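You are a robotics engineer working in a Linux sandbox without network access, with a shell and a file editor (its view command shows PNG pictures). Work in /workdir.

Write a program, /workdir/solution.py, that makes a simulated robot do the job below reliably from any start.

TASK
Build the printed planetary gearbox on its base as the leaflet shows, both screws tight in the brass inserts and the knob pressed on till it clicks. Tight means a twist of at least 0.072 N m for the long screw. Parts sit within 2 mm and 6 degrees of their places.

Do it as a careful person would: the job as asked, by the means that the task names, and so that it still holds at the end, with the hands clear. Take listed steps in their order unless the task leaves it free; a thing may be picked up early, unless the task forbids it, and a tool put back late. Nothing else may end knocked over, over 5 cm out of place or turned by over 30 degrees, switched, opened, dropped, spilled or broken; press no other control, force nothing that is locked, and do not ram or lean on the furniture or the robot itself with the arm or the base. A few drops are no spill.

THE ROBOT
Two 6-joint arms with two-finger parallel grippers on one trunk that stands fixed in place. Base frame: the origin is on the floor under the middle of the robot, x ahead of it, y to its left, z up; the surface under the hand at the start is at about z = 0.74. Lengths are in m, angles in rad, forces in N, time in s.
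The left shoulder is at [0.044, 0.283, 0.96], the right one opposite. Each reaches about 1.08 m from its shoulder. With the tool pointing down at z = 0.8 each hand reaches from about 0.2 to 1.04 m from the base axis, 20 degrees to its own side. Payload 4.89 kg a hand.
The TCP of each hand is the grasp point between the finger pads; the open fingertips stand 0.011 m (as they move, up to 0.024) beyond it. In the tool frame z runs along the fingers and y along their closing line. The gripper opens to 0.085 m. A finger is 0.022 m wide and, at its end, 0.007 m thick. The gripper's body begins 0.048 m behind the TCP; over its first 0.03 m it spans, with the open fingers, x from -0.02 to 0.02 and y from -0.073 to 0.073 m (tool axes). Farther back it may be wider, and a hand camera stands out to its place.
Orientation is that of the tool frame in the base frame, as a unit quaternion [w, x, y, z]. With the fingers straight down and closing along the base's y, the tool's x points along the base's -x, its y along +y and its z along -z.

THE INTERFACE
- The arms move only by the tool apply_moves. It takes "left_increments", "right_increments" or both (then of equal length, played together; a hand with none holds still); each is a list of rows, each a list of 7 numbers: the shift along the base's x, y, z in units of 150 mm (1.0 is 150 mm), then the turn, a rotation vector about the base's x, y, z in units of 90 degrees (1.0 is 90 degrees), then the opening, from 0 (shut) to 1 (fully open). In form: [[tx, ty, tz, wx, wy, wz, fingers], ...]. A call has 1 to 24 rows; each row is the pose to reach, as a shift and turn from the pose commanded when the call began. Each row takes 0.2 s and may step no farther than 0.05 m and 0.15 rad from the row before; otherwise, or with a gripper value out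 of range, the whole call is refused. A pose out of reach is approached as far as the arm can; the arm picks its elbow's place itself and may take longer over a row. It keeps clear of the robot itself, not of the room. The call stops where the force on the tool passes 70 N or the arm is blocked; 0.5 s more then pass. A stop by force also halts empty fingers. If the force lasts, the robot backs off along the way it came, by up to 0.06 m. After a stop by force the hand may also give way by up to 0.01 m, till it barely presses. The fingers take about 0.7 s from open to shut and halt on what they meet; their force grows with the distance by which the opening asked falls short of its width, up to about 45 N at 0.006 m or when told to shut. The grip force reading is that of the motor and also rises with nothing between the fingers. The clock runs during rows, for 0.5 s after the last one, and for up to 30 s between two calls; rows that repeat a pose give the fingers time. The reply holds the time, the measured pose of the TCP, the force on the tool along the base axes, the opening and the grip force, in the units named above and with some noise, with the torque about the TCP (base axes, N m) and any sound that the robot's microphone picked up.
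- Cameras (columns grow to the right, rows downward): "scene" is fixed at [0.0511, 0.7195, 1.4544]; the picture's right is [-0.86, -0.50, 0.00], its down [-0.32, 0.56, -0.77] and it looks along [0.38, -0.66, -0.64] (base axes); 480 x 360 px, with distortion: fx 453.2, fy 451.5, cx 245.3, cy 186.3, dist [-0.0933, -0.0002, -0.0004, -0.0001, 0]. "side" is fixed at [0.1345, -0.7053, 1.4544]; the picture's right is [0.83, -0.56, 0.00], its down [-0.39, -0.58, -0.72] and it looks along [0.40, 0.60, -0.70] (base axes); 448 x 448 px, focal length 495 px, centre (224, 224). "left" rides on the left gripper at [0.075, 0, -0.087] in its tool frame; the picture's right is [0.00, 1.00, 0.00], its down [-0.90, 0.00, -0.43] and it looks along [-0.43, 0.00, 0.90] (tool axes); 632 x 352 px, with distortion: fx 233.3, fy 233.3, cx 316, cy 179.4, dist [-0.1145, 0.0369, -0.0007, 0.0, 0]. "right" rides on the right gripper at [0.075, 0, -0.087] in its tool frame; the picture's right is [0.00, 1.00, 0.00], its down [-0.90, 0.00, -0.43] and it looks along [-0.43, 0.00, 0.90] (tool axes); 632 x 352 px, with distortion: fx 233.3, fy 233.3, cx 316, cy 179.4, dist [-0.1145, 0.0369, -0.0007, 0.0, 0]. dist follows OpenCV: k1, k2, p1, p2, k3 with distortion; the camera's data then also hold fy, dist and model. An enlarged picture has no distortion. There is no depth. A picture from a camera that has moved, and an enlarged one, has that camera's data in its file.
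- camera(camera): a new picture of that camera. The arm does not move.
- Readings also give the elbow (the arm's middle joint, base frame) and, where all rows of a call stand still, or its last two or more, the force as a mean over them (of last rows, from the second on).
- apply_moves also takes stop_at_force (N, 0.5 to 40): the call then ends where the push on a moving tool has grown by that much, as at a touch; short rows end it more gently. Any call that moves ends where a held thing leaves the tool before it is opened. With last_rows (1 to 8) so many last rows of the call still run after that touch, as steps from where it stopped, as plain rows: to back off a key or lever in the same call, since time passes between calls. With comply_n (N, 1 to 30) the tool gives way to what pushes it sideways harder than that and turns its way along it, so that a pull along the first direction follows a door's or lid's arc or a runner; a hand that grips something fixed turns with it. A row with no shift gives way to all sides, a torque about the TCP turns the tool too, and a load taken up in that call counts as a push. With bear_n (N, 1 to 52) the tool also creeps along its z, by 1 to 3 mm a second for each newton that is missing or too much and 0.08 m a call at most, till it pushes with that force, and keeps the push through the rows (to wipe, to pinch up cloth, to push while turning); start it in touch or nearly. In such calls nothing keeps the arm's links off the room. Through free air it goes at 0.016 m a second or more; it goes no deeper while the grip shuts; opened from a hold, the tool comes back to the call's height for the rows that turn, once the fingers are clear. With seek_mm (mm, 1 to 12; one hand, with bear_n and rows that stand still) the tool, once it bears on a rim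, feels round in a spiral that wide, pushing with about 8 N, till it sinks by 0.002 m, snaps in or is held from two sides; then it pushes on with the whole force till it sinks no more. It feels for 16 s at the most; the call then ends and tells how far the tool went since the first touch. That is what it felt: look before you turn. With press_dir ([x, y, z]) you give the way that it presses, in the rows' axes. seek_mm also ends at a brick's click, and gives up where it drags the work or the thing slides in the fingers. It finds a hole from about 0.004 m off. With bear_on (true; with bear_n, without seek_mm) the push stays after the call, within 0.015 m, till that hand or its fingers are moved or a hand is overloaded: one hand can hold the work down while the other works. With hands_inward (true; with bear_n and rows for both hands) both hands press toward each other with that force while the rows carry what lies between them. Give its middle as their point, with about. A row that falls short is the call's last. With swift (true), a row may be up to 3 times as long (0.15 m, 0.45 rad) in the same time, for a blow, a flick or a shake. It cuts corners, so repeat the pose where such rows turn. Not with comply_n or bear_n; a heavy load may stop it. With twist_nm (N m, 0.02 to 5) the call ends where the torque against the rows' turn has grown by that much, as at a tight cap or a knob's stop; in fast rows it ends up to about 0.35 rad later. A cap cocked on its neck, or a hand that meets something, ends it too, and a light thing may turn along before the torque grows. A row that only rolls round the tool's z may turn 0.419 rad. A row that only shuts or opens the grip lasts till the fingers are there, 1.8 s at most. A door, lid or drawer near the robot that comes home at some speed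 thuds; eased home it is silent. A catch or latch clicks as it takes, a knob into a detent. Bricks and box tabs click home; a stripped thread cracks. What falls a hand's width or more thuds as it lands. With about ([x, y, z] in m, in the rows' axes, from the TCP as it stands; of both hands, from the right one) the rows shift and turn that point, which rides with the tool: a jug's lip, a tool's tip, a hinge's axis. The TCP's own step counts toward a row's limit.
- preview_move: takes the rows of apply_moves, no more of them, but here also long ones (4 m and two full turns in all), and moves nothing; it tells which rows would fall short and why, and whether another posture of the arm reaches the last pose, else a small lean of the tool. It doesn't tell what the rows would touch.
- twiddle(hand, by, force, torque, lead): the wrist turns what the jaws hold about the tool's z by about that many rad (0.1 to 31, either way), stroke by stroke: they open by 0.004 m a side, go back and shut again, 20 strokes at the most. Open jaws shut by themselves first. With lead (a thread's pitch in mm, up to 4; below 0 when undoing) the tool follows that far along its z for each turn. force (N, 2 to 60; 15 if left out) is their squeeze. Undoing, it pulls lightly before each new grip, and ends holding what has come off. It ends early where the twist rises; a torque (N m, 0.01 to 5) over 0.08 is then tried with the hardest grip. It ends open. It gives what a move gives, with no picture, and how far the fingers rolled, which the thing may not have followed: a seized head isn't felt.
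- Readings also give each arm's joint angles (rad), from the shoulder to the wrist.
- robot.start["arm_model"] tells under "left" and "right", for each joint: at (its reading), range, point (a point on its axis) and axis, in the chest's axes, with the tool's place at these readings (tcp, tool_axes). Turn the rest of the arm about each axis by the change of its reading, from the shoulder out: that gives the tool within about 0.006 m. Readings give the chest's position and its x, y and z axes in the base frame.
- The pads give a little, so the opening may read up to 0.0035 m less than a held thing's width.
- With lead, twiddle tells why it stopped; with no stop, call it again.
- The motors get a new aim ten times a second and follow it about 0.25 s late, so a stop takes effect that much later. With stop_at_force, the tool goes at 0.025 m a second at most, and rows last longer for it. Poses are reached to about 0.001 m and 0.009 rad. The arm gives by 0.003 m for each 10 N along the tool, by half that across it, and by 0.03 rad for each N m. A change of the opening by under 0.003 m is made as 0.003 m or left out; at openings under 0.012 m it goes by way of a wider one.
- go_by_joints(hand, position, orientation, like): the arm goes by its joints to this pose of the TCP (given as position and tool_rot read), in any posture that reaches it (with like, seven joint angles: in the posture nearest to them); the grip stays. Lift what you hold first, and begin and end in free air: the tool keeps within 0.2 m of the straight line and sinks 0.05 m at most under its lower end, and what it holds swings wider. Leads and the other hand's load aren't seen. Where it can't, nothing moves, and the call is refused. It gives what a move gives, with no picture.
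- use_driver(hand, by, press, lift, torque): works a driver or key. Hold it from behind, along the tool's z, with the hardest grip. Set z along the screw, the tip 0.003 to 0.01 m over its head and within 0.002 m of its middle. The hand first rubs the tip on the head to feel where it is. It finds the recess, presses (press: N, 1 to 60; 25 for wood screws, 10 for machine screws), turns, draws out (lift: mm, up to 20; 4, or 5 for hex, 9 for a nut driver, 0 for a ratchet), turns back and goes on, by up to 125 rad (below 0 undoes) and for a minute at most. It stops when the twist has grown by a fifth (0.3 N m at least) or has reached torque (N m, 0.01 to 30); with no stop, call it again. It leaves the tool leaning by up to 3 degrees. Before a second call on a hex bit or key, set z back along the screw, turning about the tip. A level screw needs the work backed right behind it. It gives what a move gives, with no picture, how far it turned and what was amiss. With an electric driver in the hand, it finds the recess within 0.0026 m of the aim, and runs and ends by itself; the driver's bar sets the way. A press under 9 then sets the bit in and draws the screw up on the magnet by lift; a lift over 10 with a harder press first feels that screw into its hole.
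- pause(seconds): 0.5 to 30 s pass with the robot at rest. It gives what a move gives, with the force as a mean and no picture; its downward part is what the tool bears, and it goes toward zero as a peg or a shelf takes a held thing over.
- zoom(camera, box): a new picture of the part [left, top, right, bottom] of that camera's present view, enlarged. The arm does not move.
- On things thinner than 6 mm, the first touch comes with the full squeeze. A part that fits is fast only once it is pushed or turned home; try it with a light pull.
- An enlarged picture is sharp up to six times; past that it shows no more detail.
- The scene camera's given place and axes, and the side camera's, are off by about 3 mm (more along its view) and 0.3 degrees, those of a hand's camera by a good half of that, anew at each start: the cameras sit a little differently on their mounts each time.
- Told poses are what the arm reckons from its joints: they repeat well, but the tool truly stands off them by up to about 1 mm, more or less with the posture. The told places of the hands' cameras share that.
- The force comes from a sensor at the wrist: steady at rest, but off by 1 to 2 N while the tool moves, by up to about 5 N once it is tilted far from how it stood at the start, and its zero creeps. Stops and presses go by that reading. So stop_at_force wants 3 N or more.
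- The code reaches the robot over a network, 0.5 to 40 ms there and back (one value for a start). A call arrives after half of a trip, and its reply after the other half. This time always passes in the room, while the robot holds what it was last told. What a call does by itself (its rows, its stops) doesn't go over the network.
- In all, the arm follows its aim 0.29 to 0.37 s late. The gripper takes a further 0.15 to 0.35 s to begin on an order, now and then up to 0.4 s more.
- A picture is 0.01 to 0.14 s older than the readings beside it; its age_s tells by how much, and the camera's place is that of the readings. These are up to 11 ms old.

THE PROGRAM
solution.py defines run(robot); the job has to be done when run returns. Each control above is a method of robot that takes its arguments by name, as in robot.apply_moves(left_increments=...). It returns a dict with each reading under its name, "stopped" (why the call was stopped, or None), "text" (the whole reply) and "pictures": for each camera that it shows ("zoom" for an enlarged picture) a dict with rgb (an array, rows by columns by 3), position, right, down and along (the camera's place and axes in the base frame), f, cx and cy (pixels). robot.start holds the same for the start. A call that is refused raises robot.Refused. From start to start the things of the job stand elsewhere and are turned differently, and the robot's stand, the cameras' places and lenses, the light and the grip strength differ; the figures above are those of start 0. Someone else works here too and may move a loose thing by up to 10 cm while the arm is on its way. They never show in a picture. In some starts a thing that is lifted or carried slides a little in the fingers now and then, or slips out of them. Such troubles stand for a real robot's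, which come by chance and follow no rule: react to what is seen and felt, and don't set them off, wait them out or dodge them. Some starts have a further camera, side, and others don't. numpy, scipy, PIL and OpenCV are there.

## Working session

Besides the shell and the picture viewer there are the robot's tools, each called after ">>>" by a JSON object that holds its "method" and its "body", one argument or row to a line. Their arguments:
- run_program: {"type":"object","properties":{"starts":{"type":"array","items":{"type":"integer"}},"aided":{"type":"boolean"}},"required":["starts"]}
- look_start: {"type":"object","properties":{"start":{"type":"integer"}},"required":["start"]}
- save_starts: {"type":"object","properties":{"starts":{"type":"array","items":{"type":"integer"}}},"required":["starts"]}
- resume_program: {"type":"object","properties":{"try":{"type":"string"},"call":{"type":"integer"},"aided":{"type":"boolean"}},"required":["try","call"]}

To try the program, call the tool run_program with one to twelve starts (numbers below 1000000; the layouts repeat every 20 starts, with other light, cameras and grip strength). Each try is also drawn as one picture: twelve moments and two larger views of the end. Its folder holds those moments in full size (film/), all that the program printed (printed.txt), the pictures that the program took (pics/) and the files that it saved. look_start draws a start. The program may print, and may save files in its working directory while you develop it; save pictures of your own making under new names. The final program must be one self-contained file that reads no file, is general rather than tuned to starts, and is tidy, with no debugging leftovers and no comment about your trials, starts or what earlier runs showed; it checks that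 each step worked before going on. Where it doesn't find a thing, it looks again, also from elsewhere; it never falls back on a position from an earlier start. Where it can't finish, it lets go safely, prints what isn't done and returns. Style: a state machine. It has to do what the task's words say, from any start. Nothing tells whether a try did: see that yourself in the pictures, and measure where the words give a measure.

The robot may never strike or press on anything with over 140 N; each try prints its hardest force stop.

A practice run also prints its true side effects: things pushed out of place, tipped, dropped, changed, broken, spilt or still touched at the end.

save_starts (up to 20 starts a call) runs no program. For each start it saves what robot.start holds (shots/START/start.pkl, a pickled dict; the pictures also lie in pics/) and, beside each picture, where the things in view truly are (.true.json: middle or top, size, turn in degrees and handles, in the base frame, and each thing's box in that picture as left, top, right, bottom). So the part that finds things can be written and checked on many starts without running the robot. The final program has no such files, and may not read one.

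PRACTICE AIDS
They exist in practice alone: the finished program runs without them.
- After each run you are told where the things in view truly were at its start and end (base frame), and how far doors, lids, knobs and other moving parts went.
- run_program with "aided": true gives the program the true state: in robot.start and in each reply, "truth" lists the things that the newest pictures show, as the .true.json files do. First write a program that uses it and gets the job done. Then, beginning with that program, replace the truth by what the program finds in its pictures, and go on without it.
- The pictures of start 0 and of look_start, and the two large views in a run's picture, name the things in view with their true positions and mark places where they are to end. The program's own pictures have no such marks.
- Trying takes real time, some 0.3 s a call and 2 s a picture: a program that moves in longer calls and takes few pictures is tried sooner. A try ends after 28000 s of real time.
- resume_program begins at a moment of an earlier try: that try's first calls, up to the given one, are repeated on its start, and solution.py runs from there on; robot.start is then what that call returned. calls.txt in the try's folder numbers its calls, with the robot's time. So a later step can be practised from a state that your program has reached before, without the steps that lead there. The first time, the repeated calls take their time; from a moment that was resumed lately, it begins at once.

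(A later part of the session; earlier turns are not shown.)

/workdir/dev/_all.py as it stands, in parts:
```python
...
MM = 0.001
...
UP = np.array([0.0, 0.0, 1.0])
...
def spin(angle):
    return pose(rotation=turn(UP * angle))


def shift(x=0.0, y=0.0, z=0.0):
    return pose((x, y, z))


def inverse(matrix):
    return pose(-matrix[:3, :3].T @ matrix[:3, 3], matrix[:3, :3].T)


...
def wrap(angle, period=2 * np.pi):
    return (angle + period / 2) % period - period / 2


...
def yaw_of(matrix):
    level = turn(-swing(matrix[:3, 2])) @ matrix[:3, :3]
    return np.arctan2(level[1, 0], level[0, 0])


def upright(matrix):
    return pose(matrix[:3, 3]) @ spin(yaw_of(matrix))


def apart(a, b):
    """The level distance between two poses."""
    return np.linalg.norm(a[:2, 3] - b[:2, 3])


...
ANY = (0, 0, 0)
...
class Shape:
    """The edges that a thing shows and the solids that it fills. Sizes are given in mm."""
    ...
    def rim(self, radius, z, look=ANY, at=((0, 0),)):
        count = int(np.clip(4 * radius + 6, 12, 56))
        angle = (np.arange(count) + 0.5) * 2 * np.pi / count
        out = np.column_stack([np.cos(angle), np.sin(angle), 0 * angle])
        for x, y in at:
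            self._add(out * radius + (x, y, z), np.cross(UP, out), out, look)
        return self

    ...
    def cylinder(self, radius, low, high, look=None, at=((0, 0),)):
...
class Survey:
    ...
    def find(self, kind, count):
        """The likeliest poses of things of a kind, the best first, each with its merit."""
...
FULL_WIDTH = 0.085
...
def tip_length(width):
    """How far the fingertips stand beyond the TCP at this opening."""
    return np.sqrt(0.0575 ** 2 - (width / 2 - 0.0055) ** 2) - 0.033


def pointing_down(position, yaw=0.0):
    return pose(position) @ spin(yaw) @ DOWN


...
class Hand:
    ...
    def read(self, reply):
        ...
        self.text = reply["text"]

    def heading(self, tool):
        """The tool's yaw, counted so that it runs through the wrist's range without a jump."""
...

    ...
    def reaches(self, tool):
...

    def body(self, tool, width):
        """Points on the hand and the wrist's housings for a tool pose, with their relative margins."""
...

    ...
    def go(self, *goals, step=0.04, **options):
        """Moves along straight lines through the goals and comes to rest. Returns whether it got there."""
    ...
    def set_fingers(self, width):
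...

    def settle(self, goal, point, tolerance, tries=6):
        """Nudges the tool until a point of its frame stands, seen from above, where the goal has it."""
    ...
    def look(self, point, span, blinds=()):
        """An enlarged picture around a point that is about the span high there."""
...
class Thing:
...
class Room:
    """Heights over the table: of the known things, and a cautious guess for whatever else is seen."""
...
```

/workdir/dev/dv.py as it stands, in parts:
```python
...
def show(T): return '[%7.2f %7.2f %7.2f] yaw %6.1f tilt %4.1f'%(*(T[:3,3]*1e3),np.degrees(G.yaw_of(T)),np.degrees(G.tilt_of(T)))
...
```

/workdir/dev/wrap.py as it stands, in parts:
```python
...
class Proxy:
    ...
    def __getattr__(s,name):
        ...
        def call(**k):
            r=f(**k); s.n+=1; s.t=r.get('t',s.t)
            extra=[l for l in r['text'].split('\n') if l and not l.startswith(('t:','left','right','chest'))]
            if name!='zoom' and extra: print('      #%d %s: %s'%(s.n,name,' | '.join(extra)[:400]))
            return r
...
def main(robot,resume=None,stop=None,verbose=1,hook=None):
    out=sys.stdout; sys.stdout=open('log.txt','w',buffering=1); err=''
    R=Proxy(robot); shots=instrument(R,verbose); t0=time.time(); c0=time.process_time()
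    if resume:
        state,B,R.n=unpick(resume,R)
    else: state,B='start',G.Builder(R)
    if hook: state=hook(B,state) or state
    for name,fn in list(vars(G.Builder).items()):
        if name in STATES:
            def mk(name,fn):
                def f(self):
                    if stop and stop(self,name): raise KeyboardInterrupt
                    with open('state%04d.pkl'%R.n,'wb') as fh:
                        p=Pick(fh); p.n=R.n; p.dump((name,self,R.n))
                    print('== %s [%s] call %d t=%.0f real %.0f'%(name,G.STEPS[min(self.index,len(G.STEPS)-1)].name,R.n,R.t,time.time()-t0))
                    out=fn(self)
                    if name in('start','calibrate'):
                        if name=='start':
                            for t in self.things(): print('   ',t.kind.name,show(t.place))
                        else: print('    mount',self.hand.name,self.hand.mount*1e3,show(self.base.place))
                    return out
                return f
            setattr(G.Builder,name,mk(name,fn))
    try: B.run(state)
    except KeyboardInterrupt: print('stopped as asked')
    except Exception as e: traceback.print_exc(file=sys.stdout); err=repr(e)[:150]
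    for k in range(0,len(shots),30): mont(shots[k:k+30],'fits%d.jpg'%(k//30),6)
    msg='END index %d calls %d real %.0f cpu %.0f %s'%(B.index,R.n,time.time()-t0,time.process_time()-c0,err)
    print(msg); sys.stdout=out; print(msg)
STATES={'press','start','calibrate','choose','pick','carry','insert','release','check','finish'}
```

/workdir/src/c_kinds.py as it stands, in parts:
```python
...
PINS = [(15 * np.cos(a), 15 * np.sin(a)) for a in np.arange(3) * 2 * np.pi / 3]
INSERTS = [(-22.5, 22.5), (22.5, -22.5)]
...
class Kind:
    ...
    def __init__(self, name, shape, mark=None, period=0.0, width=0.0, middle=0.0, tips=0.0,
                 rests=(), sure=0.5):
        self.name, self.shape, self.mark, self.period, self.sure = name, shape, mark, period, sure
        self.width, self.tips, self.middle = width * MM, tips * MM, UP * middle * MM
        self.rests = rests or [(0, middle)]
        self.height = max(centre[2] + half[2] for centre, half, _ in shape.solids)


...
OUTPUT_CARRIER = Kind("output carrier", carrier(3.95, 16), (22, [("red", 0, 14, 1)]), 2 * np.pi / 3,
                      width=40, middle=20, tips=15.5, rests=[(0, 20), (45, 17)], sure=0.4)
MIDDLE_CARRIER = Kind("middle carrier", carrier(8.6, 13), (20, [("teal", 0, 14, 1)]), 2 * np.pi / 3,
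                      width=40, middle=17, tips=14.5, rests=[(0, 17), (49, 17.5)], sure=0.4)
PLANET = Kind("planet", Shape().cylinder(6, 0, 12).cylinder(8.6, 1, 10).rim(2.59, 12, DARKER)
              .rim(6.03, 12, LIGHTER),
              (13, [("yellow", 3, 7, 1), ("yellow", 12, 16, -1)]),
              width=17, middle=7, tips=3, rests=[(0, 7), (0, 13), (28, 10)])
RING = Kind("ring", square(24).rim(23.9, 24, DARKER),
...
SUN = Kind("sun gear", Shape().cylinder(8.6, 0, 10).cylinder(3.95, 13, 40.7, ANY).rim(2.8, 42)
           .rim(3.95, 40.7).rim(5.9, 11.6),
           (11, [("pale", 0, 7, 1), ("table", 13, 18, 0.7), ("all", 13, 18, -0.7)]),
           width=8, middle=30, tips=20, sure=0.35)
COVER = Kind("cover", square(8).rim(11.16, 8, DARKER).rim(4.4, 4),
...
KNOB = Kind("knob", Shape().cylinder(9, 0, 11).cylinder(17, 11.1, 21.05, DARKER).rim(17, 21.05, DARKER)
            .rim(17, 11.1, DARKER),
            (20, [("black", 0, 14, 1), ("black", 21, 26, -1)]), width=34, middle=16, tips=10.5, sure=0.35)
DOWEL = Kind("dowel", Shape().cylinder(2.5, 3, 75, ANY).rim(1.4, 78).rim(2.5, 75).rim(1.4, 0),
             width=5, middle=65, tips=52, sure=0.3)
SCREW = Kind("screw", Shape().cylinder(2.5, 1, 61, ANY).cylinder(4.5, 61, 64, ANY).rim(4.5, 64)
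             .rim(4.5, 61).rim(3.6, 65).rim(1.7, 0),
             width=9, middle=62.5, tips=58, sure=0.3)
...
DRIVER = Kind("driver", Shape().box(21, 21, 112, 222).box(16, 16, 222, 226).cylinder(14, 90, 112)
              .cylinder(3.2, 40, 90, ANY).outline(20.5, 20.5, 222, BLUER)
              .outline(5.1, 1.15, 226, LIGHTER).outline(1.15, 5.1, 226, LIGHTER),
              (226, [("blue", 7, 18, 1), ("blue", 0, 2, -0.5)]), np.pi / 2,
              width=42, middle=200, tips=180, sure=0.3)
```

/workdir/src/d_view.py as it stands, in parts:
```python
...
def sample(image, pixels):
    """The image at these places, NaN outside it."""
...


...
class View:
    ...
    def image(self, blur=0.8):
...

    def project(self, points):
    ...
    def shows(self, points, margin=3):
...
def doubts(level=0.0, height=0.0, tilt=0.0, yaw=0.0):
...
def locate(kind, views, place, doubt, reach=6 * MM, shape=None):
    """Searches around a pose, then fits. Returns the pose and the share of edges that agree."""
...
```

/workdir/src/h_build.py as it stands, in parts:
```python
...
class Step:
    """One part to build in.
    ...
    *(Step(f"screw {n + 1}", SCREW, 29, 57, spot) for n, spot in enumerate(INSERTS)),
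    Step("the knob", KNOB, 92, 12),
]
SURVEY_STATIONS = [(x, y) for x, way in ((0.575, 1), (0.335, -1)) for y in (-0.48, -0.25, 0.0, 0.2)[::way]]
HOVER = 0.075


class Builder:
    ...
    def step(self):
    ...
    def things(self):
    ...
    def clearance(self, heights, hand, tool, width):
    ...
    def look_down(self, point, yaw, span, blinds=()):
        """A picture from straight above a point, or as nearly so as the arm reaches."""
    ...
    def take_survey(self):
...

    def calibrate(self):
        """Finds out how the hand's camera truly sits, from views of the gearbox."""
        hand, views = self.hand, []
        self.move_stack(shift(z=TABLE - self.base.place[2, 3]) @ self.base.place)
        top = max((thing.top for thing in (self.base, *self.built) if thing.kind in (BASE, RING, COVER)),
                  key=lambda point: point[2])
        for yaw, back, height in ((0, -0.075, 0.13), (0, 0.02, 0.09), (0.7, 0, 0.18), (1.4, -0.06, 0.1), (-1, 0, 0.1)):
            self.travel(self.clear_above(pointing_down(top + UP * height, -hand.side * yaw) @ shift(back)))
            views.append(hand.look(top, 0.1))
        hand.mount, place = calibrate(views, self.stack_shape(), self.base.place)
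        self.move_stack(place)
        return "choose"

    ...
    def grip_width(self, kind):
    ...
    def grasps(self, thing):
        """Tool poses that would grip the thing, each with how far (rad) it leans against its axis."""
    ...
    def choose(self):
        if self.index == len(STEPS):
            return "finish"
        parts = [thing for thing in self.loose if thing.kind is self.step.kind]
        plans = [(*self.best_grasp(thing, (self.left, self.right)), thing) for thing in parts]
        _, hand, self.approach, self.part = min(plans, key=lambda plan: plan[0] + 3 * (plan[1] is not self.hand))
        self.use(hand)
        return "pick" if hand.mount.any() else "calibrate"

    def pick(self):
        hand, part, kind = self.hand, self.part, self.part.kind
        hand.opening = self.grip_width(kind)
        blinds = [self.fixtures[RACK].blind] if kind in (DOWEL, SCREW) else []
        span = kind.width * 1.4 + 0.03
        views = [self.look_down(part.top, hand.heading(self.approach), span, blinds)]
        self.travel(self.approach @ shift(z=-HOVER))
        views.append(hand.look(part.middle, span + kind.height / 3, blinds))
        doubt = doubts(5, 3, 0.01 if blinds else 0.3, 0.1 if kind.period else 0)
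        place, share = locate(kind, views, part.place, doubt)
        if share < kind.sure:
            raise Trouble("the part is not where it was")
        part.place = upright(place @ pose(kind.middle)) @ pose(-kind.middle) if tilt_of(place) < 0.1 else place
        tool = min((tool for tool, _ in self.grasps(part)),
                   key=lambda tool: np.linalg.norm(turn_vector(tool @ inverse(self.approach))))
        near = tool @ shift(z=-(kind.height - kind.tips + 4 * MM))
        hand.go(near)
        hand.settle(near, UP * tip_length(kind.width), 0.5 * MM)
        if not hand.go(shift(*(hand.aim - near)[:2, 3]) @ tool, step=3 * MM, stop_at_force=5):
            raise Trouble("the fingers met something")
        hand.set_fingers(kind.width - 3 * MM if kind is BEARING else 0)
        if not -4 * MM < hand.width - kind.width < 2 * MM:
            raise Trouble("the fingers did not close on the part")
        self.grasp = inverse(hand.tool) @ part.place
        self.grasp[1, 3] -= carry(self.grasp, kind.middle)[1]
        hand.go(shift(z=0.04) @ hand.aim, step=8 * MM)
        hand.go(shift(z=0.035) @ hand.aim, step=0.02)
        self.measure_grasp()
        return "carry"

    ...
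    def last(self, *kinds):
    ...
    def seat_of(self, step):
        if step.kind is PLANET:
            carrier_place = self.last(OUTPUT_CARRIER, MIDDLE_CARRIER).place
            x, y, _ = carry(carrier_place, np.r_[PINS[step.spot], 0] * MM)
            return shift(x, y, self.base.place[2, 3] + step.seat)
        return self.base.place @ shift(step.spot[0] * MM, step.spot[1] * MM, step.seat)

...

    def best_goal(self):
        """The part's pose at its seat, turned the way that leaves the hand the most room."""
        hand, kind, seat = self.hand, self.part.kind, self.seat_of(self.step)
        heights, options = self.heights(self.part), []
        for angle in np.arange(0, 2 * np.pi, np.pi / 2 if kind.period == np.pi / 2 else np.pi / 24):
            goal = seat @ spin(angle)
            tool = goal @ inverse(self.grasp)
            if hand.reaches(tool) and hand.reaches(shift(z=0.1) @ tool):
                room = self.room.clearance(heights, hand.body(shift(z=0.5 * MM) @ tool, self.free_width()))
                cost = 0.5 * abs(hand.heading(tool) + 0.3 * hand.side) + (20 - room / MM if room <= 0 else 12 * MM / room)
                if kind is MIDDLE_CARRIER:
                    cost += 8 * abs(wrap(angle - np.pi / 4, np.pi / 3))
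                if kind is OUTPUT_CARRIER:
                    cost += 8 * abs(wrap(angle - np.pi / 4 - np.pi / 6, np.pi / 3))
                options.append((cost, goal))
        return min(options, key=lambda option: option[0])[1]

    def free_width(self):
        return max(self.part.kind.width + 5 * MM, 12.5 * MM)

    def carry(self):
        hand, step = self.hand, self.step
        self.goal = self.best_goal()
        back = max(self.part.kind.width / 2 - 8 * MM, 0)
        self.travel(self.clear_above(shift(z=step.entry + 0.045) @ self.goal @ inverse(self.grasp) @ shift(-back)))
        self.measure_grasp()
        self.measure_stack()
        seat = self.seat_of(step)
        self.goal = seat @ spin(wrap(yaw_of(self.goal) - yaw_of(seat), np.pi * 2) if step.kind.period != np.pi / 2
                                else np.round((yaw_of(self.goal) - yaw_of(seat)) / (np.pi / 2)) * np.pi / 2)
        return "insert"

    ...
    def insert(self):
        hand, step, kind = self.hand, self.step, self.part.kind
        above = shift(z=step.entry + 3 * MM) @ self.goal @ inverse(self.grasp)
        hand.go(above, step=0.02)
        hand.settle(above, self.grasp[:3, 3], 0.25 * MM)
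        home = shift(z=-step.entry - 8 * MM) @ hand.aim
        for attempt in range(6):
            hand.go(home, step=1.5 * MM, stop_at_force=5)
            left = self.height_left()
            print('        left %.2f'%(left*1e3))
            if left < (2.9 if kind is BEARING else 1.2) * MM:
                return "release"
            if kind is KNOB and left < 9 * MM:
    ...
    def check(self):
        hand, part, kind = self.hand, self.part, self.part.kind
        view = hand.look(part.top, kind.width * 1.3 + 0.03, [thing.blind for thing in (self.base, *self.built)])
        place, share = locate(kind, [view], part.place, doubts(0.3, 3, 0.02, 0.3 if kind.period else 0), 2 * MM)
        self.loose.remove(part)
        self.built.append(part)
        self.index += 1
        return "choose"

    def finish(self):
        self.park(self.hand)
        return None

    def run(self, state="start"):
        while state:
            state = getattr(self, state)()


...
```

View /tmp/a.jpg

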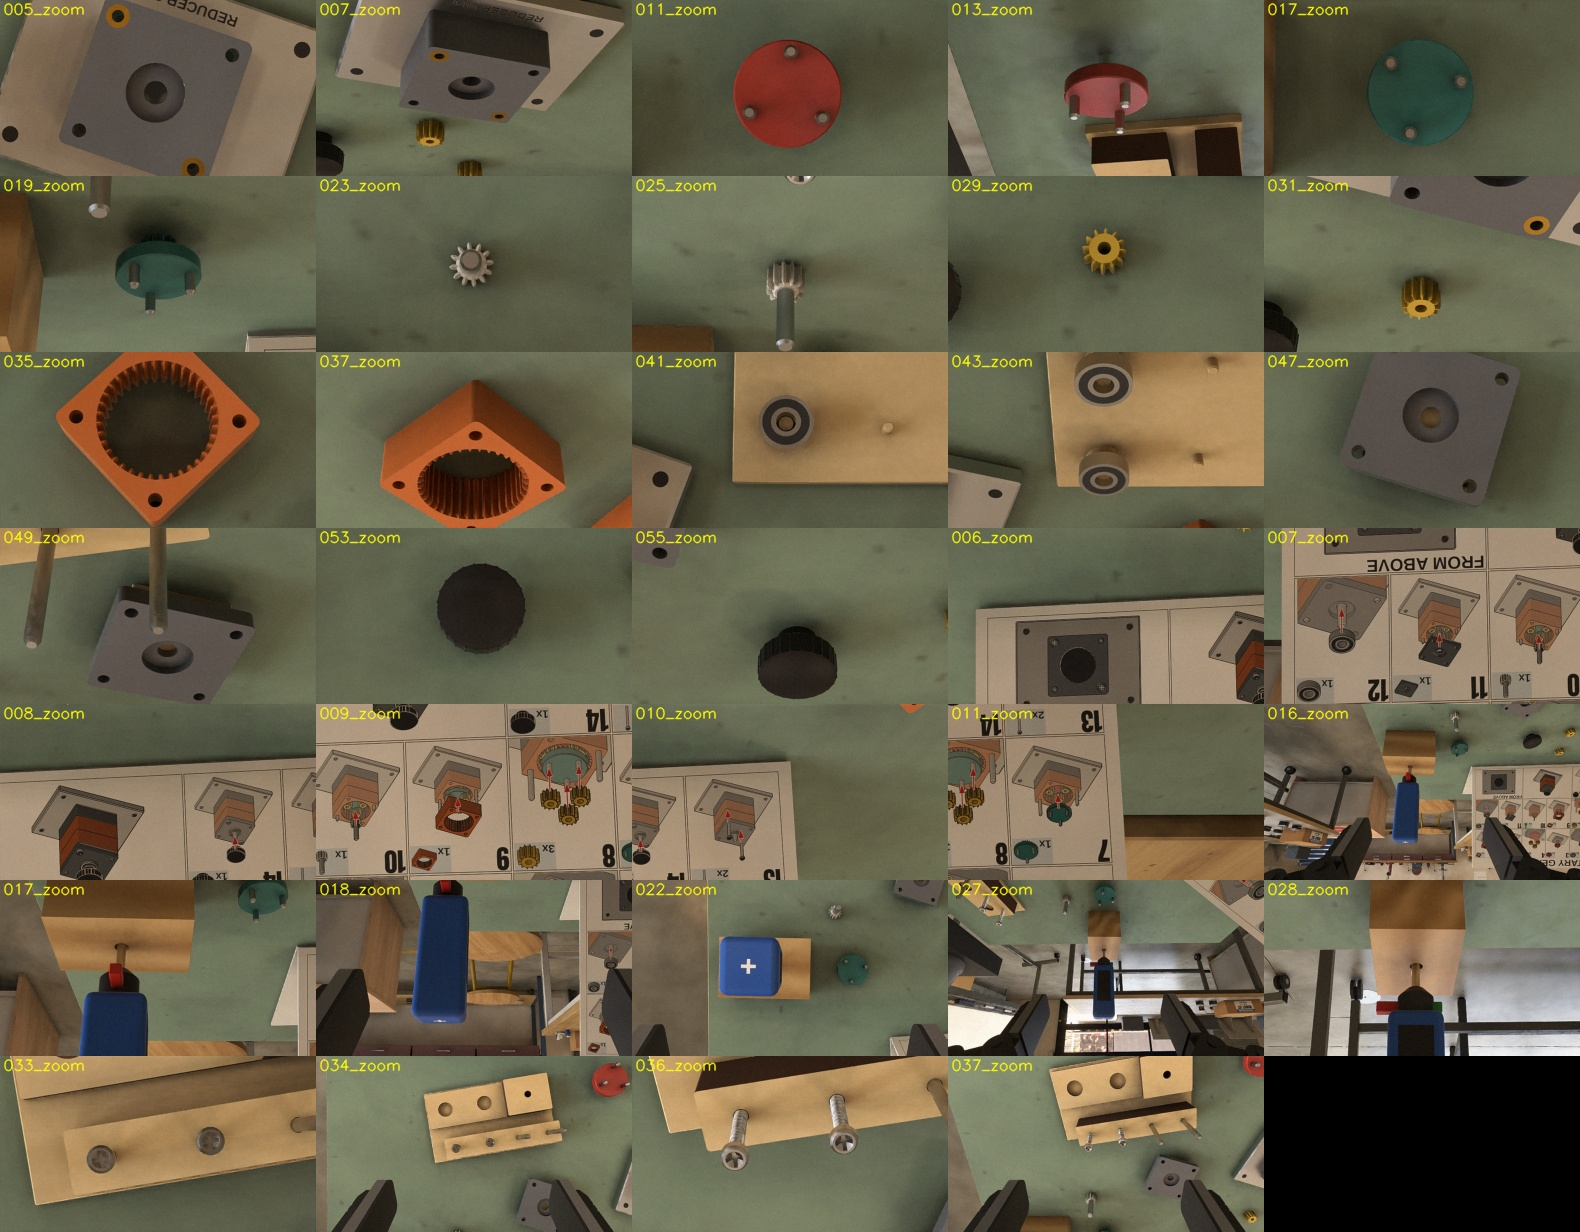

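```bash
cd /workdir; python - <<'E'
p='src/d_view.py'; s=open(p).read()
s=s.replace('''def calibrate(''','''def to_tooth(kind, views, place):
    """A gear's pose, turned so that its x axis runs through a tooth, and how plainly the teeth show."""
    angle = np.radians(np.arange(0, 360, 0.5))
    ridges = []
    for view, (radius, drop) in itertools.product(views, ((6.5, 0), (7, 0.05), (7.5, 0.2), (8, 0.5))):
        circle = np.column_stack([radius * np.cos(angle), radius * np.sin(angle), 0 * angle + kind.teeth - drop])
        points = carry(place, circle * MM)
        light = np.log(sample(view.image(), view.project(points))[:, :2].mean(1) + 8)
        light[~view.shows(points)] = np.nan
        ridge = np.tanh((light - np.maximum(np.roll(light, 9), np.roll(light, -9))) / 0.2)
        ridges.append(np.maximum(np.nan_to_num(ridge), 0).reshape(12, 60))
    ridge = np.vstack(ridges).mean(0)
    phase = np.angle((np.maximum(ridge - ridge.mean(), 0) * np.exp(12j * angle[:60])).sum()) / 12
    return place @ spin(phase), ridge.max() - np.median(ridge)


def calibrate(''')
open(p,'w').write(s)
p='src/c_kinds.py'; s=open(p).read()
s=s.replace('''                 rests=(), sure=0.5):
        self.name, self.shape, self.mark, self.period, self.sure = name, shape, mark, period, sure
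''','''                 rests=(), sure=0.5, teeth=0.0):
        self.name, self.shape, self.mark, self.period, self.sure = name, shape, mark, period, sure
        self.teeth = teeth
''')
s=s.replace("rests=[(0, 7), (0, 13), (28, 10)])","rests=[(0, 7), (0, 13), (28, 10)], teeth=12)")
s=s.replace("width=8, middle=30, tips=20, sure=0.35)","width=8, middle=30, tips=20, sure=0.35, teeth=12)")
open(p,'w').write(s)
p='src/h_build.py'; s=open(p).read()
s=s.replace('''    Step("the knob", KNOB, 92, 12),''','''    *(Step(f"tightening screw {n + 1}", DRIVER, 0, 0, spot) for n, spot in enumerate(INSERTS)),
    Step("the knob", KNOB, 92, 12),''')
a=s.index('    def best_goal(self):'); b=s.index('    def free_width(self):')
s=s[:a]+'''    def turns_at(self, step):
        """The poses at its seat that the step's part may take. Gears are turned so that their teeth mesh."""
        seat, kind = self.seat_of(step), step.kind
        first, pitch = 0, np.pi / 2 if kind.period == np.pi / 2 else np.pi / 24
        if kind in (PLANET, MIDDLE_CARRIER, SUN):
            driven = yaw_of(inverse(self.base.place) @ self.last(OUTPUT_CARRIER, MIDDLE_CARRIER).place)
            first, pitch = (TOOTH / 2 - 2 * driven if kind is PLANET else 4 * driven), TOOTH
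        return [seat @ spin(first + angle) for angle in np.arange(0, 2 * np.pi - 1e-6, pitch)]

    def best_goal(self):
        """The part's pose at its seat, turned the way that leaves the hand the most room."""
        hand, kind = self.hand, self.part.kind
        heights, options = self.heights(self.part), []
        for goal in self.turns_at(self.step):
            tool = goal @ inverse(self.grasp)
            if hand.reaches(tool) and hand.reaches(shift(z=0.1) @ tool):
                room = self.room.clearance(heights, hand.body(shift(z=0.5 * MM) @ tool, self.free_width()))
                cost = 0.5 * abs(hand.heading(tool) + 0.3 * hand.side) + (20 - room / MM if room <= 0 else 12 * MM / room)
                if kind is MIDDLE_CARRIER:
                    cost += 8 * abs(wrap(yaw_of(inverse(self.base.place) @ goal) - np.pi / 4 - np.pi / 6, np.pi / 3))
                options.append((cost, goal))
        return min(options, key=lambda option: option[0])[1]

'''+s[b:]
s=s.replace('''            x, y, _ = carry(carrier_place, np.r_[PINS[step.spot], 0] * MM)
            return shift(x, y, self.base.place[2, 3] + step.seat)
''','''            x, y, _ = carry(inverse(self.base.place) @ carrier_place, np.r_[PINS[step.spot], 0] * MM)
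            return self.base.place @ shift(x, y, step.seat)
''')
s=s.replace('''        seat = self.seat_of(step)
        self.goal = seat @ spin(wrap(yaw_of(self.goal) - yaw_of(seat), np.pi * 2) if step.kind.period != np.pi / 2
                                else np.round((yaw_of(self.goal) - yaw_of(seat)) / (np.pi / 2)) * np.pi / 2)
''','''        self.goal = min(self.turns_at(step), key=lambda goal: np.linalg.norm(goal - self.goal))
''')
s=s.replace('HOVER = 0.075','HOVER = 0.075\nTOOTH = np.pi / 6')
s=s.replace('''        tool = min((tool for tool, _ in self.grasps(part)),''','''        if kind.teeth:
            part.place, plain = to_tooth(kind, views, part.place)
            print('        teeth', [(round(np.degrees(yaw_of(to_tooth(kind,[v],part.place)[0])),1),round(to_tooth(kind,[v],part.place)[1],2)) for v in views])
        tool = min((tool for tool, _ in self.grasps(part)),''')
s=s.replace("hand.settle(above, self.grasp[:3, 3], 0.25 * MM)","hand.settle(above, self.grasp[:3, 3], 0.3 * MM)")
s=s.replace('''        self.loose.remove(part)
        self.built.append(part)''','''        if kind.teeth:
            print('        teeth off', np.degrees(yaw_of(inverse(part.place)@to_tooth(kind,[view],place)[0])))
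        if kind in (OUTPUT_CARRIER, MIDDLE_CARRIER):
            part.place = upright(place)
        self.loose.remove(part)
        self.built.append(part)''')
s=s.replace('''        parts = [thing for thing in self.loose if thing.kind is self.step.kind]
''','''        if self.step.kind is DRIVER:
            return "tighten"
        parts = [thing for thing in self.loose if thing.kind is self.step.kind]
''')
s=s.replace('''    def finish(self):''','''    def tighten(self):
        hand = self.hand
        screw = [t for t in self.built if t.kind is SCREW][INSERTS.index(self.step.spot)]
        hand.opening = 0.017
        view = self.look_down(screw.top, 0, 0.06)
        hand.go(pointing_down(screw.top + UP * 0.07, 0))
        view2 = hand.look(screw.top, 0.06)
        place, share = locate(SCREW, [view, view2], screw.place, doubts(1, 5, 0.01, 0), 2 * MM, Shape().cylinder(4.5, 61, 64, ANY).rim(4.5, 64).rim(3.6, 65))
        tool = pointing_down(carry(place, UP * 0.0613) + UP * tip_length(0.009), 0)
        hand.go(shift(z=0.008) @ tool)
        hand.settle(shift(z=0.008) @ tool, UP * 0.024, 0.3 * MM)
        hand.go(shift(z=-0.008) @ hand.aim, step=2 * MM, stop_at_force=5)
        for k in range(4):
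            r = self.robot.twiddle(hand=hand.name, by=15, force=30, torque=0.2, lead=0.8)
            print(r['text']); hand.read(r)
            if 'twist' in r['text'] or 'tight' in r['text']:
                break
        hand.aim = hand.tool
        hand.opening = 0.02
        hand.go(shift(z=0.06) @ hand.aim, step=0.02)
        view2 = hand.look(screw.top, 0.06)
        place, share = locate(SCREW, [view2], screw.place, doubts(0.2, 5, 0.01, 0), 2 * MM, Shape().cylinder(4.5, 61, 64, ANY).rim(4.5, 64).rim(3.6, 65))
        self.index += 1
        return "choose"

    def finish(self):''')
s=s.replace('''        while state:
            state = getattr(self, state)()''','''        troubles = 0
        while state:
            try:
                state = getattr(self, state)()
            except Trouble as trouble:
                print('!!! TROUBLE', state, self.step.name, trouble)
                troubles += 1
                if troubles > 4 or 'go in' in str(trouble):
                    raise
                state = "recover"

    def recover(self):
        hand = self.hand
        self.grasp = None
        hand.set_fingers(self.grip_width(self.part.kind))
        hand.go(shift(z=0.08) @ hand.aim)
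        hand.set_fingers(FULL_WIDTH)
        survey = self.take_survey()
        kind = self.part.kind
        if kind in (DOWEL, SCREW):
            return "choose"
        others = [t for t in self.loose if t.kind is kind]
        found = [(p, m) for p, m in survey.find(kind, len(others) + 3) if apart(p, self.base.place) > 0.035]
        print('   found', [(np.round(p[:3, 3] * 1e3), round(m, 2)) for p, m in found])
        self.loose = [t for t in self.loose if t.kind is not kind] + [Thing(kind, p) for p, _ in found[:len(others)]]
        self.room = Room(survey, self.things())
        return "choose"''')
open(p,'w').write(s)
p='dev/wrap.py'; s=open(p).read()
s=s.replace("STATES={'press',","STATES={'recover','tighten','press',")
s=s.replace("if name!='zoom' and extra:","extra=[l for l in extra if 'by as much as was asked' not in l]\n            if name!='zoom' and extra:")
s=s.replace("    R=Proxy(robot);","    print(os.getcwd()); R=Proxy(robot);")
open(p,'w').write(s)
E
python -c "
import sys; sys.path.insert(0,'dev'); import dv"
```

```text
(no output)
```

>>> {"method": "run_program", "body": {
  "starts": [0,2,4,6,7,8,10,11]
}}

```text
start 0: the program ran to its end; ended at 589 s after 323 calls; force stops 0; side effects: gear ring1 is still touched; picture: runs/018_start0/film.png
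truly, at the start (base frame, m): gearbox base middle [0.396, -0.002, 0.755], turned -109.0 degrees; planet gear middle [0.419, 0.369, 0.746], turned -156.0 degrees; planet gear middle [0.328, 0.325, 0.746], turned -124.0 degrees; planet gear middle [0.216, 0.142, 0.746], turned -154.0 degrees; planet gear middle [0.554, -0.005, 0.746], turned -128.0 degrees; planet gear middle [0.492, -0.028, 0.746], turned -65.0 degrees; planet gear middle [0.237, -0.007, 0.746], turned 8.0 degrees; ball bearing middle [0.302, 0.107, 0.756], turned -90.0 degrees; ball bearing middle [0.358, 0.107, 0.756], turned -90.0 degrees; output carrier middle [0.256, -0.088, 0.757], turned 56.0 degrees; middle carrier middle [0.532, -0.257, 0.756], turned -15.0 degrees; sun gear middle [0.454, -0.277, 0.761], turned -143.0 degrees; dowel pin middle [0.321, -0.17, 0.785], turned -81.0 degrees; dowel pin middle [0.326, -0.204, 0.785], turned -81.0 degrees; ring gear middle [0.454, 0.155, 0.752], turned 43.0 degrees; ring gear middle [0.516, 0.252, 0.752], turned -31.0 degrees
truly, at the end (base frame, m): gearbox base middle [0.396, -0.003, 0.755], turned -110.0 degrees; planet gear middle [0.382, -0.001, 0.787], turned -151.0 degrees; planet gear middle [0.408, -0.006, 0.811], turned 159.0 degrees; planet gear middle [0.383, -0.006, 0.81], turned -71.0 degrees; planet gear middle [0.396, 0.015, 0.806], turned 6.0 degrees; planet gear middle [0.402, -0.016, 0.79], turned -146.0 degrees; planet gear middle [0.406, 0.009, 0.787], turned 57.0 degrees; ball bearing middle [0.396, -0.003, 0.77], turned -87.0 degrees; ball bearing middle [0.358, 0.107, 0.756], turned -90.0 degrees; output carrier middle [0.397, -0.003, 0.775], turned 52.0 degrees; middle carrier middle [0.396, -0.001, 0.798], turned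 -30.0 degrees; sun gear middle [0.454, -0.277, 0.761], turned -143.0 degrees; dowel pin middle [0.383, 0.026, 0.789], turned -79.0 degrees; dowel pin middle [0.41, -0.032, 0.789], turned -77.0 degrees; ring gear middle [0.397, -0.003, 0.782], turned -20.0 degrees; ring gear middle [0.396, -0.003, 0.823], turned -110.0 degrees
END index 12 calls 323 real 826 cpu 62 Trouble('it did not go in')

start 2: the program ran to its end; ended at 1303 s after 512 calls; force stops 0; side effects: none; picture: runs/018_start2/film.png
truly, at the start (base frame, m): gearbox base middle [0.434, -0.063, 0.755], turned -88.0 degrees; planet gear middle [0.507, 0.213, 0.746], turned -85.0 degrees; planet gear middle [0.546, -0.03, 0.746], turned -20.0 degrees; planet gear middle [0.351, -0.083, 0.746], turned 0.0 degrees; planet gear middle [0.389, 0.114, 0.752], turned -167.0 degrees; planet gear middle [0.284, 0.005, 0.746], turned -84.0 degrees; planet gear middle [0.496, 0.263, 0.746], turned -11.0 degrees; ball bearing middle [0.355, 0.047, 0.756], turned -96.0 degrees; ball bearing middle [0.41, 0.04, 0.756], turned -96.0 degrees; output carrier middle [0.601, -0.045, 0.757], turned 56.0 degrees; middle carrier middle [0.303, -0.044, 0.756], turned 179.0 degrees; sun gear middle [0.435, -0.289, 0.761], turned -51.0 degrees; dowel pin middle [0.386, -0.171, 0.785], turned -90.0 degrees; dowel pin middle [0.387, -0.206, 0.785], turned -90.0 degrees; ring gear middle [0.545, 0.039, 0.752], turned 86.0 degrees; ring gear middle [0.306, 0.261, 0.752], turned -33.0 degrees
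truly, at the end (base frame, m): gearbox base middle [0.435, -0.066, 0.755], turned -91.0 degrees; planet gear middle [0.42, -0.065, 0.787], turned -45.0 degrees; planet gear middle [0.449, -0.068, 0.808], turned -64.0 degrees; planet gear middle [0.443, -0.053, 0.787], turned 47.0 degrees; planet gear middle [0.425, -0.078, 0.808], turned -94.0 degrees; planet gear middle [0.429, -0.052, 0.808], turned 24.0 degrees; planet gear middle [0.442, -0.079, 0.787], turned -71.0 degrees; ball bearing middle [0.435, -0.066, 0.825], turned -100.0 degrees; ball bearing middle [0.435, -0.066, 0.769], turned -98.0 degrees; output carrier middle [0.435, -0.066, 0.774], turned 57.0 degrees; middle carrier middle [0.434, -0.066, 0.797], turned 113.0 degrees; sun gear middle [0.434, -0.066, 0.823], turned -55.0 degrees; dowel pin middle [0.413, -0.043, 0.789], turned -91.0 degrees; dowel pin middle [0.457, -0.089, 0.789], turned -91.0 degrees; ring gear middle [0.435, -0.066, 0.782], turned 89.0 degrees; ring gear middle [0.435, -0.066, 0.806], turned -91.0 degrees
END index 21 calls 512 real 2783 cpu 72

start 4: the program ran to its end; ended at 385 s after 210 calls; force stops 0; side effects: gear ring1 is still touched; picture: runs/018_start4/film.png
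truly, at the start (base frame, m): gearbox base middle [0.411, -0.112, 0.755], turned -105.0 degrees; planet gear middle [0.283, 0.167, 0.746], turned -50.0 degrees; planet gear middle [0.25, 0.116, 0.746], turned -132.0 degrees; planet gear middle [0.226, -0.17, 0.746], turned -67.0 degrees; planet gear middle [0.254, 0.019, 0.746], turned 42.0 degrees; planet gear middle [0.216, -0.042, 0.746], turned 132.0 degrees; planet gear middle [0.525, -0.158, 0.746], turned -52.0 degrees; ball bearing middle [0.338, -0.004, 0.756], turned -89.0 degrees; ball bearing middle [0.394, -0.003, 0.756], turned -89.0 degrees; output carrier middle [0.309, -0.161, 0.757], turned 171.0 degrees; middle carrier middle [0.285, -0.085, 0.756], turned 8.0 degrees; sun gear middle [0.421, -0.333, 0.761], turned -167.0 degrees; dowel pin middle [0.36, -0.25, 0.785], turned -90.0 degrees; dowel pin middle [0.36, -0.285, 0.785], turned -90.0 degrees; ring gear middle [0.491, 0.026, 0.752], turned 62.0 degrees; ring gear middle [0.453, 0.2, 0.752], turned -16.0 degrees
truly, at the end (base frame, m): gearbox base middle [0.41, -0.112, 0.755], turned -105.0 degrees; planet gear middle [0.42, -0.1, 0.787], turned -22.0 degrees; planet gear middle [0.396, -0.11, 0.787], turned -132.0 degrees; planet gear middle [0.226, -0.17, 0.746], turned -67.0 degrees; planet gear middle [0.254, 0.019, 0.746], turned 42.0 degrees; planet gear middle [0.417, -0.125, 0.787], turned -134.0 degrees; ball bearing middle [0.411, -0.112, 0.769], turned -87.0 degrees; ball bearing middle [0.394, -0.003, 0.756], turned -89.0 degrees; output carrier middle [0.411, -0.112, 0.774], turned 172.0 degrees; middle carrier middle [0.285, -0.085, 0.756], turned 8.0 degrees; sun gear middle [0.421, -0.333, 0.761], turned -167.0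 degrees; dowel pin middle [0.395, -0.085, 0.789], turned -100.0 degrees; dowel pin middle [0.427, -0.14, 0.789], turned -108.0 degrees; ring gear middle [0.491, 0.026, 0.752], turned 62.0 degrees; ring gear middle [0.411, -0.112, 0.783], turned -15.0 degrees; gearbox cover middle [0.438, -0.237, 0.754], turned -63.0 degrees
END index 7 calls 210 real 523 cpu 49 Trouble('it did not go in')

start 6: the program ran to its end; ended at 296 s after 171 calls; force stops 0; side effects: none; picture: runs/018_start6/film.png
truly, at the start (base frame, m): gearbox base middle [0.362, -0.124, 0.755], turned -102.0 degrees; planet gear middle [0.471, 0.17, 0.746], turned 94.0 degrees; planet gear middle [0.433, 0.105, 0.746], turned 26.0 degrees; planet gear middle [0.216, -0.024, 0.746], turned 170.0 degrees; planet gear middle [0.233, -0.179, 0.746], turned -119.0 degrees; planet gear middle [0.297, 0.215, 0.746], turned -87.0 degrees; planet gear middle [0.342, 0.133, 0.752], turned -134.0 degrees; ball bearing middle [0.313, -0.013, 0.756], turned -88.0 degrees; ball bearing middle [0.369, -0.011, 0.756], turned -88.0 degrees; output carrier middle [0.239, -0.342, 0.757], turned 28.0 degrees; middle carrier middle [0.446, -0.001, 0.756], turned 1.0 degrees; sun gear middle [0.491, -0.2, 0.761], turned 78.0 degrees; dowel pin middle [0.363, -0.286, 0.785], turned -85.0 degrees; dowel pin middle [0.366, -0.321, 0.785], turned -85.0 degrees; ring gear middle [0.55, -0.131, 0.752], turned 102.0 degrees; ring gear middle [0.526, 0.047, 0.752], turned -99.0 degrees
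truly, at the end (base frame, m): gearbox base middle [0.362, -0.124, 0.755], turned -102.0 degrees; planet gear middle [0.471, 0.17, 0.746], turned 94.0 degrees; planet gear middle [0.433, 0.105, 0.746], turned 26.0 degrees; planet gear middle [0.216, -0.024, 0.746], turned 170.0 degrees; planet gear middle [0.233, -0.179, 0.746], turned -119.0 degrees; planet gear middle [0.297, 0.215, 0.746], turned -87.0 degrees; planet gear middle [0.342, 0.133, 0.752], turned -134.0 degrees; ball bearing middle [0.362, -0.124, 0.769], turned -83.0 degrees; ball bearing middle [0.369, -0.011, 0.756], turned -88.0 degrees; output carrier middle [0.239, -0.342, 0.757], turned 28.0 degrees; middle carrier middle [0.446, -0.001, 0.756], turned 1.0 degrees; sun gear middle [0.491, -0.2, 0.761], turned 78.0 degrees; dowel pin middle [0.363, -0.286, 0.785], turned -85.0 degrees; dowel pin middle [0.366, -0.321, 0.785], turned -85.0 degrees; ring gear middle [0.55, -0.131, 0.752], turned 102.0 degrees; ring gear middle [0.526, 0.047, 0.752], turned -99.0 degrees
END index 1 calls 171 real 363 cpu 59 Trouble('the hand did not get to its place')

start 7: the program ran to its end; ended at 523 s after 318 calls; force stops 0; side effects: none; picture: runs/018_start7/film.png
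truly, at the start (base frame, m): gearbox base middle [0.429, -0.065, 0.755], turned -75.0 degrees; planet gear middle [0.336, -0.129, 0.746], turned 159.0 degrees; planet gear middle [0.413, 0.281, 0.746], turned 53.0 degrees; planet gear middle [0.635, -0.021, 0.746], turned 70.0 degrees; planet gear middle [0.55, 0.265, 0.746], turned 102.0 degrees; planet gear middle [0.512, 0.138, 0.746], turned 25.0 degrees; planet gear middle [0.32, -0.016, 0.746], turned -96.0 degrees; ball bearing middle [0.338, 0.056, 0.756], turned -93.0 degrees; ball bearing middle [0.394, 0.053, 0.756], turned -93.0 degrees; output carrier middle [0.577, 0.007, 0.757], turned 174.0 degrees; middle carrier middle [0.278, -0.099, 0.756], turned -8.0 degrees; sun gear middle [0.572, -0.106, 0.761], turned 6.0 degrees; dowel pin middle [0.41, -0.186, 0.785], turned -85.0 degrees; dowel pin middle [0.413, -0.221, 0.785], turned -85.0 degrees; ring gear middle [0.492, 0.061, 0.752], turned -83.0 degrees; ring gear middle [0.471, 0.195, 0.752], turned -86.0 degrees
truly, at the end (base frame, m): gearbox base middle [0.429, -0.064, 0.755], turned -75.0 degrees; planet gear middle [0.415, -0.06, 0.787], turned 150.0 degrees; planet gear middle [0.413, 0.281, 0.746], turned 53.0 degrees; planet gear middle [0.441, -0.054, 0.787], turned 89.0 degrees; planet gear middle [0.55, 0.265, 0.746], turned 102.0 degrees; planet gear middle [0.512, 0.138, 0.746], turned 25.0 degrees; planet gear middle [0.433, -0.079, 0.787], turned -179.0 degrees; ball bearing middle [0.429, -0.064, 0.769], turned -94.0 degrees; ball bearing middle [0.394, 0.053, 0.756], turned -93.0 degrees; output carrier middle [0.43, -0.064, 0.774], turned 164.0 degrees; middle carrier middle [0.278, -0.099, 0.756], turned -8.0 degrees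; sun gear middle [0.572, -0.106, 0.761], turned 6.0 degrees; dowel pin middle [0.402, -0.048, 0.789], turned -83.0 degrees; dowel pin middle [0.457, -0.081, 0.789], turned -82.0 degrees; ring gear middle [0.485, 0.064, 0.752], turned -82.0 degrees; ring gear middle [0.471, 0.195, 0.752], turned -86.0 degrees
END index 7 calls 318 real 565 cpu 73 Trouble('the part is not where it was')

start 8: the program ran to its end; ended at 1231 s after 480 calls; force stops 0; side effects: none; picture: runs/018_start8/film.png
truly, at the start (base frame, m): gearbox base middle [0.45, -0.008, 0.755], turned -92.0 degrees; planet gear middle [0.477, 0.283, 0.746], turned -167.0 degrees; planet gear middle [0.56, 0.15, 0.746], turned 43.0 degrees; planet gear middle [0.476, 0.108, 0.746], turned 99.0 degrees; planet gear middle [0.517, 0.101, 0.746], turned -70.0 degrees; planet gear middle [0.362, -0.088, 0.746], turned 126.0 degrees; planet gear middle [0.327, 0.282, 0.746], turned 75.0 degrees; ball bearing middle [0.35, 0.096, 0.756], turned -84.0 degrees; ball bearing middle [0.406, 0.102, 0.756], turned -84.0 degrees; output carrier middle [0.307, -0.1, 0.757], turned 87.0 degrees; middle carrier middle [0.591, -0.083, 0.756], turned -29.0 degrees; sun gear middle [0.594, -0.22, 0.761], turned -110.0 degrees; dowel pin middle [0.434, -0.174, 0.785], turned -94.0 degrees; dowel pin middle [0.432, -0.209, 0.785], turned -94.0 degrees; ring gear middle [0.565, 0.012, 0.752], turned -86.0 degrees; ring gear middle [0.543, 0.222, 0.752], turned 9.0 degrees
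truly, at the end (base frame, m): gearbox base middle [0.45, -0.008, 0.755], turned -93.0 degrees; planet gear middle [0.45, 0.007, 0.787], turned -50.0 degrees; planet gear middle [0.436, -0.015, 0.787], turned 73.0 degrees; planet gear middle [0.456, 0.005, 0.808], turned 123.0 degrees; planet gear middle [0.457, -0.02, 0.808], turned -146.0 degrees; planet gear middle [0.434, -0.009, 0.808], turned -84.0 degrees; planet gear middle [0.462, -0.016, 0.787], turned 40.0 degrees; ball bearing middle [0.449, -0.008, 0.825], turned -93.0 degrees; ball bearing middle [0.45, -0.008, 0.769], turned -79.0 degrees; output carrier middle [0.449, -0.008, 0.774], turned 89.0 degrees; middle carrier middle [0.449, -0.008, 0.797], turned -57.0 degrees; sun gear middle [0.449, -0.008, 0.823], turned -46.0 degrees; dowel pin middle [0.428, 0.016, 0.789], turned -59.0 degrees; dowel pin middle [0.471, -0.032, 0.789], turned -105.0 degrees; ring gear middle [0.449, -0.008, 0.806], turned -93.0 degrees; ring gear middle [0.449, -0.008, 0.782], turned -3.0 degrees
END index 21 calls 480 real 2506 cpu 77

start 10: the program ran to its end; ended at 441 s after 264 calls; force stops 0; side effects: none; picture: runs/018_start10/film.png
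truly, at the start (base frame, m): gearbox base middle [0.435, 0.02, 0.755], turned -178.0 degrees; planet gear middle [0.371, 0.322, 0.746], turned 119.0 degrees; planet gear middle [0.315, 0.246, 0.752], turned -108.0 degrees; planet gear middle [0.344, 0.012, 0.746], turned 47.0 degrees; planet gear middle [0.243, 0.09, 0.746], turned 118.0 degrees; planet gear middle [0.518, 0.123, 0.746], turned -146.0 degrees; planet gear middle [0.434, 0.192, 0.746], turned 54.0 degrees; ball bearing middle [0.302, 0.107, 0.756], turned -90.0 degrees; ball bearing middle [0.358, 0.107, 0.756], turned -90.0 degrees; output carrier middle [0.268, -0.075, 0.757], turned 58.0 degrees; middle carrier middle [0.283, -0.362, 0.756], turned -80.0 degrees; sun gear middle [0.386, -0.095, 0.761], turned 162.0 degrees; dowel pin middle [0.358, -0.167, 0.785], turned -91.0 degrees; dowel pin middle [0.357, -0.202, 0.785], turned -91.0 degrees; ring gear middle [0.513, 0.236, 0.752], turned -125.0 degrees; ring gear middle [0.26, 0.309, 0.752], turned -174.0 degrees
truly, at the end (base frame, m): gearbox base middle [0.435, 0.02, 0.755], turned -178.0 degrees; planet gear middle [0.371, 0.322, 0.746], turned 119.0 degrees; planet gear middle [0.315, 0.246, 0.752], turned -108.0 degrees; planet gear middle [0.444, 0.009, 0.787], turned -9.0 degrees; planet gear middle [0.243, 0.09, 0.746], turned 118.0 degrees; planet gear middle [0.442, 0.034, 0.787], turned -98.0 degrees; planet gear middle [0.42, 0.02, 0.787], turned 52.0 degrees; ball bearing middle [0.435, 0.02, 0.769], turned -87.0 degrees; ball bearing middle [0.358, 0.107, 0.756], turned -90.0 degrees; output carrier middle [0.435, 0.021, 0.774], turned 65.0 degrees; middle carrier middle [0.283, -0.362, 0.756], turned -80.0 degrees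; sun gear middle [0.386, -0.095, 0.761], turned 162.0 degrees; dowel pin middle [0.457, 0.044, 0.789], turned -88.0 degrees; dowel pin middle [0.414, -0.003, 0.789], turned -73.0 degrees; ring gear middle [0.513, 0.236, 0.752], turned -125.0 degrees; ring gear middle [0.26, 0.309, 0.752], turned -174.0 degrees
END index 7 calls 264 real 486 cpu 56 Trouble('the hand did not get to its place')

start 11: the program ran to its end; ended at 60 s after 21 calls; force stops 0; side effects: none; picture: runs/018_start11/film.png
truly, at the start (base frame, m): gearbox base middle [0.398, -0.063, 0.755], turned -84.0 degrees; planet gear middle [0.472, 0.166, 0.746], turned 74.0 degrees; planet gear middle [0.31, -0.039, 0.746], turned 70.0 degrees; planet gear middle [0.444, 0.277, 0.746], turned 149.0 degrees; planet gear middle [0.427, 0.199, 0.746], turned -17.0 degrees; planet gear middle [0.312, -0.117, 0.746], turned 72.0 degrees; planet gear middle [0.327, 0.152, 0.752], turned -172.0 degrees; ball bearing middle [0.278, 0.055, 0.756], turned -97.0 degrees; ball bearing middle [0.333, 0.048, 0.756], turned -97.0 degrees; output carrier middle [0.256, -0.081, 0.757], turned 104.0 degrees; middle carrier middle [0.238, -0.369, 0.756], turned 128.0 degrees; sun gear middle [0.226, -0.284, 0.761], turned 82.0 degrees; dowel pin middle [0.363, -0.175, 0.785], turned -88.0 degrees; dowel pin middle [0.364, -0.21, 0.785], turned -88.0 degrees; ring gear middle [0.526, -0.009, 0.752], turned -105.0 degrees; ring gear middle [0.463, 0.095, 0.752], turned 173.0 degrees
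truly, at the end (base frame, m): gearbox base middle [0.398, -0.063, 0.755], turned -84.0 degrees; planet gear middle [0.472, 0.166, 0.746], turned 74.0 degrees; planet gear middle [0.31, -0.039, 0.746], turned 70.0 degrees; planet gear middle [0.444, 0.277, 0.746], turned 149.0 degrees; planet gear middle [0.427, 0.199, 0.746], turned -17.0 degrees; planet gear middle [0.312, -0.117, 0.746], turned 72.0 degrees; planet gear middle [0.327, 0.152, 0.752], turned -172.0 degrees; ball bearing middle [0.278, 0.055, 0.756], turned -97.0 degrees; ball bearing middle [0.333, 0.048, 0.756], turned -97.0 degrees; output carrier middle [0.256, -0.081, 0.757], turned 104.0 degrees; middle carrier middle [0.238, -0.369, 0.756], turned 128.0 degrees; sun gear middle [0.226, -0.284, 0.761], turned 82.0 degrees; dowel pin middle [0.363, -0.175, 0.785], turned -88.0 degrees; dowel pin middle [0.364, -0.21, 0.785], turned -88.0 degrees; ring gear middle [0.526, -0.009, 0.752], turned -105.0 degrees; ring gear middle [0.463, 0.095, 0.752], turned 173.0 degrees
END index 0 calls 21 real 142 cpu 31 AttributeError("'NoneType' object has no attribute 'kind'")
```

```bash
cd /workdir; grep -H "TROUBLE\|^END" runs/018*/log.txt | cut -c6-200
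```

```text
018_start0/log.txt:!!! TROUBLE insert the upper ring it did not go in
018_start0/log.txt:END index 12 calls 323 real 826 cpu 62 Trouble('it did not go in')
018_start10/log.txt:!!! TROUBLE pick the lower ring the hand did not get to its place
018_start10/log.txt:!!! TROUBLE pick the lower ring the hand did not get to its place
018_start10/log.txt:!!! TROUBLE pick the lower ring the hand did not get to its place
018_start10/log.txt:!!! TROUBLE pick the lower ring the hand did not get to its place
018_start10/log.txt:!!! TROUBLE pick the lower ring the hand did not get to its place
018_start10/log.txt:END index 7 calls 264 real 486 cpu 56 Trouble('the hand did not get to its place')
018_start11/log.txt:!!! TROUBLE calibrate the bearing in the base the hand did not get to its place
018_start11/log.txt:END index 0 calls 21 real 142 cpu 31 AttributeError("'NoneType' object has no attribute 'kind'")
018_start2/log.txt:!!! TROUBLE pick the lower ring the fingers did not close on the part
018_start2/log.txt:END index 21 calls 512 real 2783 cpu 72 
018_start4/log.txt:!!! TROUBLE insert the lower ring it did not go in
018_start4/log.txt:END index 7 calls 210 real 523 cpu 49 Trouble('it did not go in')
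018_start6/log.txt:!!! TROUBLE pick the output carrier the hand did not get to its place
018_start6/log.txt:!!! TROUBLE pick the output carrier the hand did not get to its place
018_start6/log.txt:!!! TROUBLE pick the output carrier the part is not where it was
018_start6/log.txt:!!! TROUBLE pick the output carrier the hand did not get to its place
018_start6/log.txt:!!! TROUBLE pick the output carrier the hand did not get to its place
018_start6/log.txt:END index 1 calls 171 real 363 cpu 59 Trouble('the hand did not get to its place')
018_start7/log.txt:!!! TROUBLE pick the output carrier the fingers did not close on the part
018_start7/log.txt:!!! TROUBLE pick the output carrier the fingers met something
018_start7/log.txt:!!! TROUBLE pick the output carrier the fingers met something
018_start7/log.txt:!!! TROUBLE pick the output carrier the fingers met something
018_start7/log.txt:!!! TROUBLE pick the lower ring the part is not where it was
018_start7/log.txt:END index 7 calls 318 real 565 cpu 73 Trouble('the part is not where it was')
018_start8/log.txt:END index 21 calls 480 real 2506 cpu 77 
```

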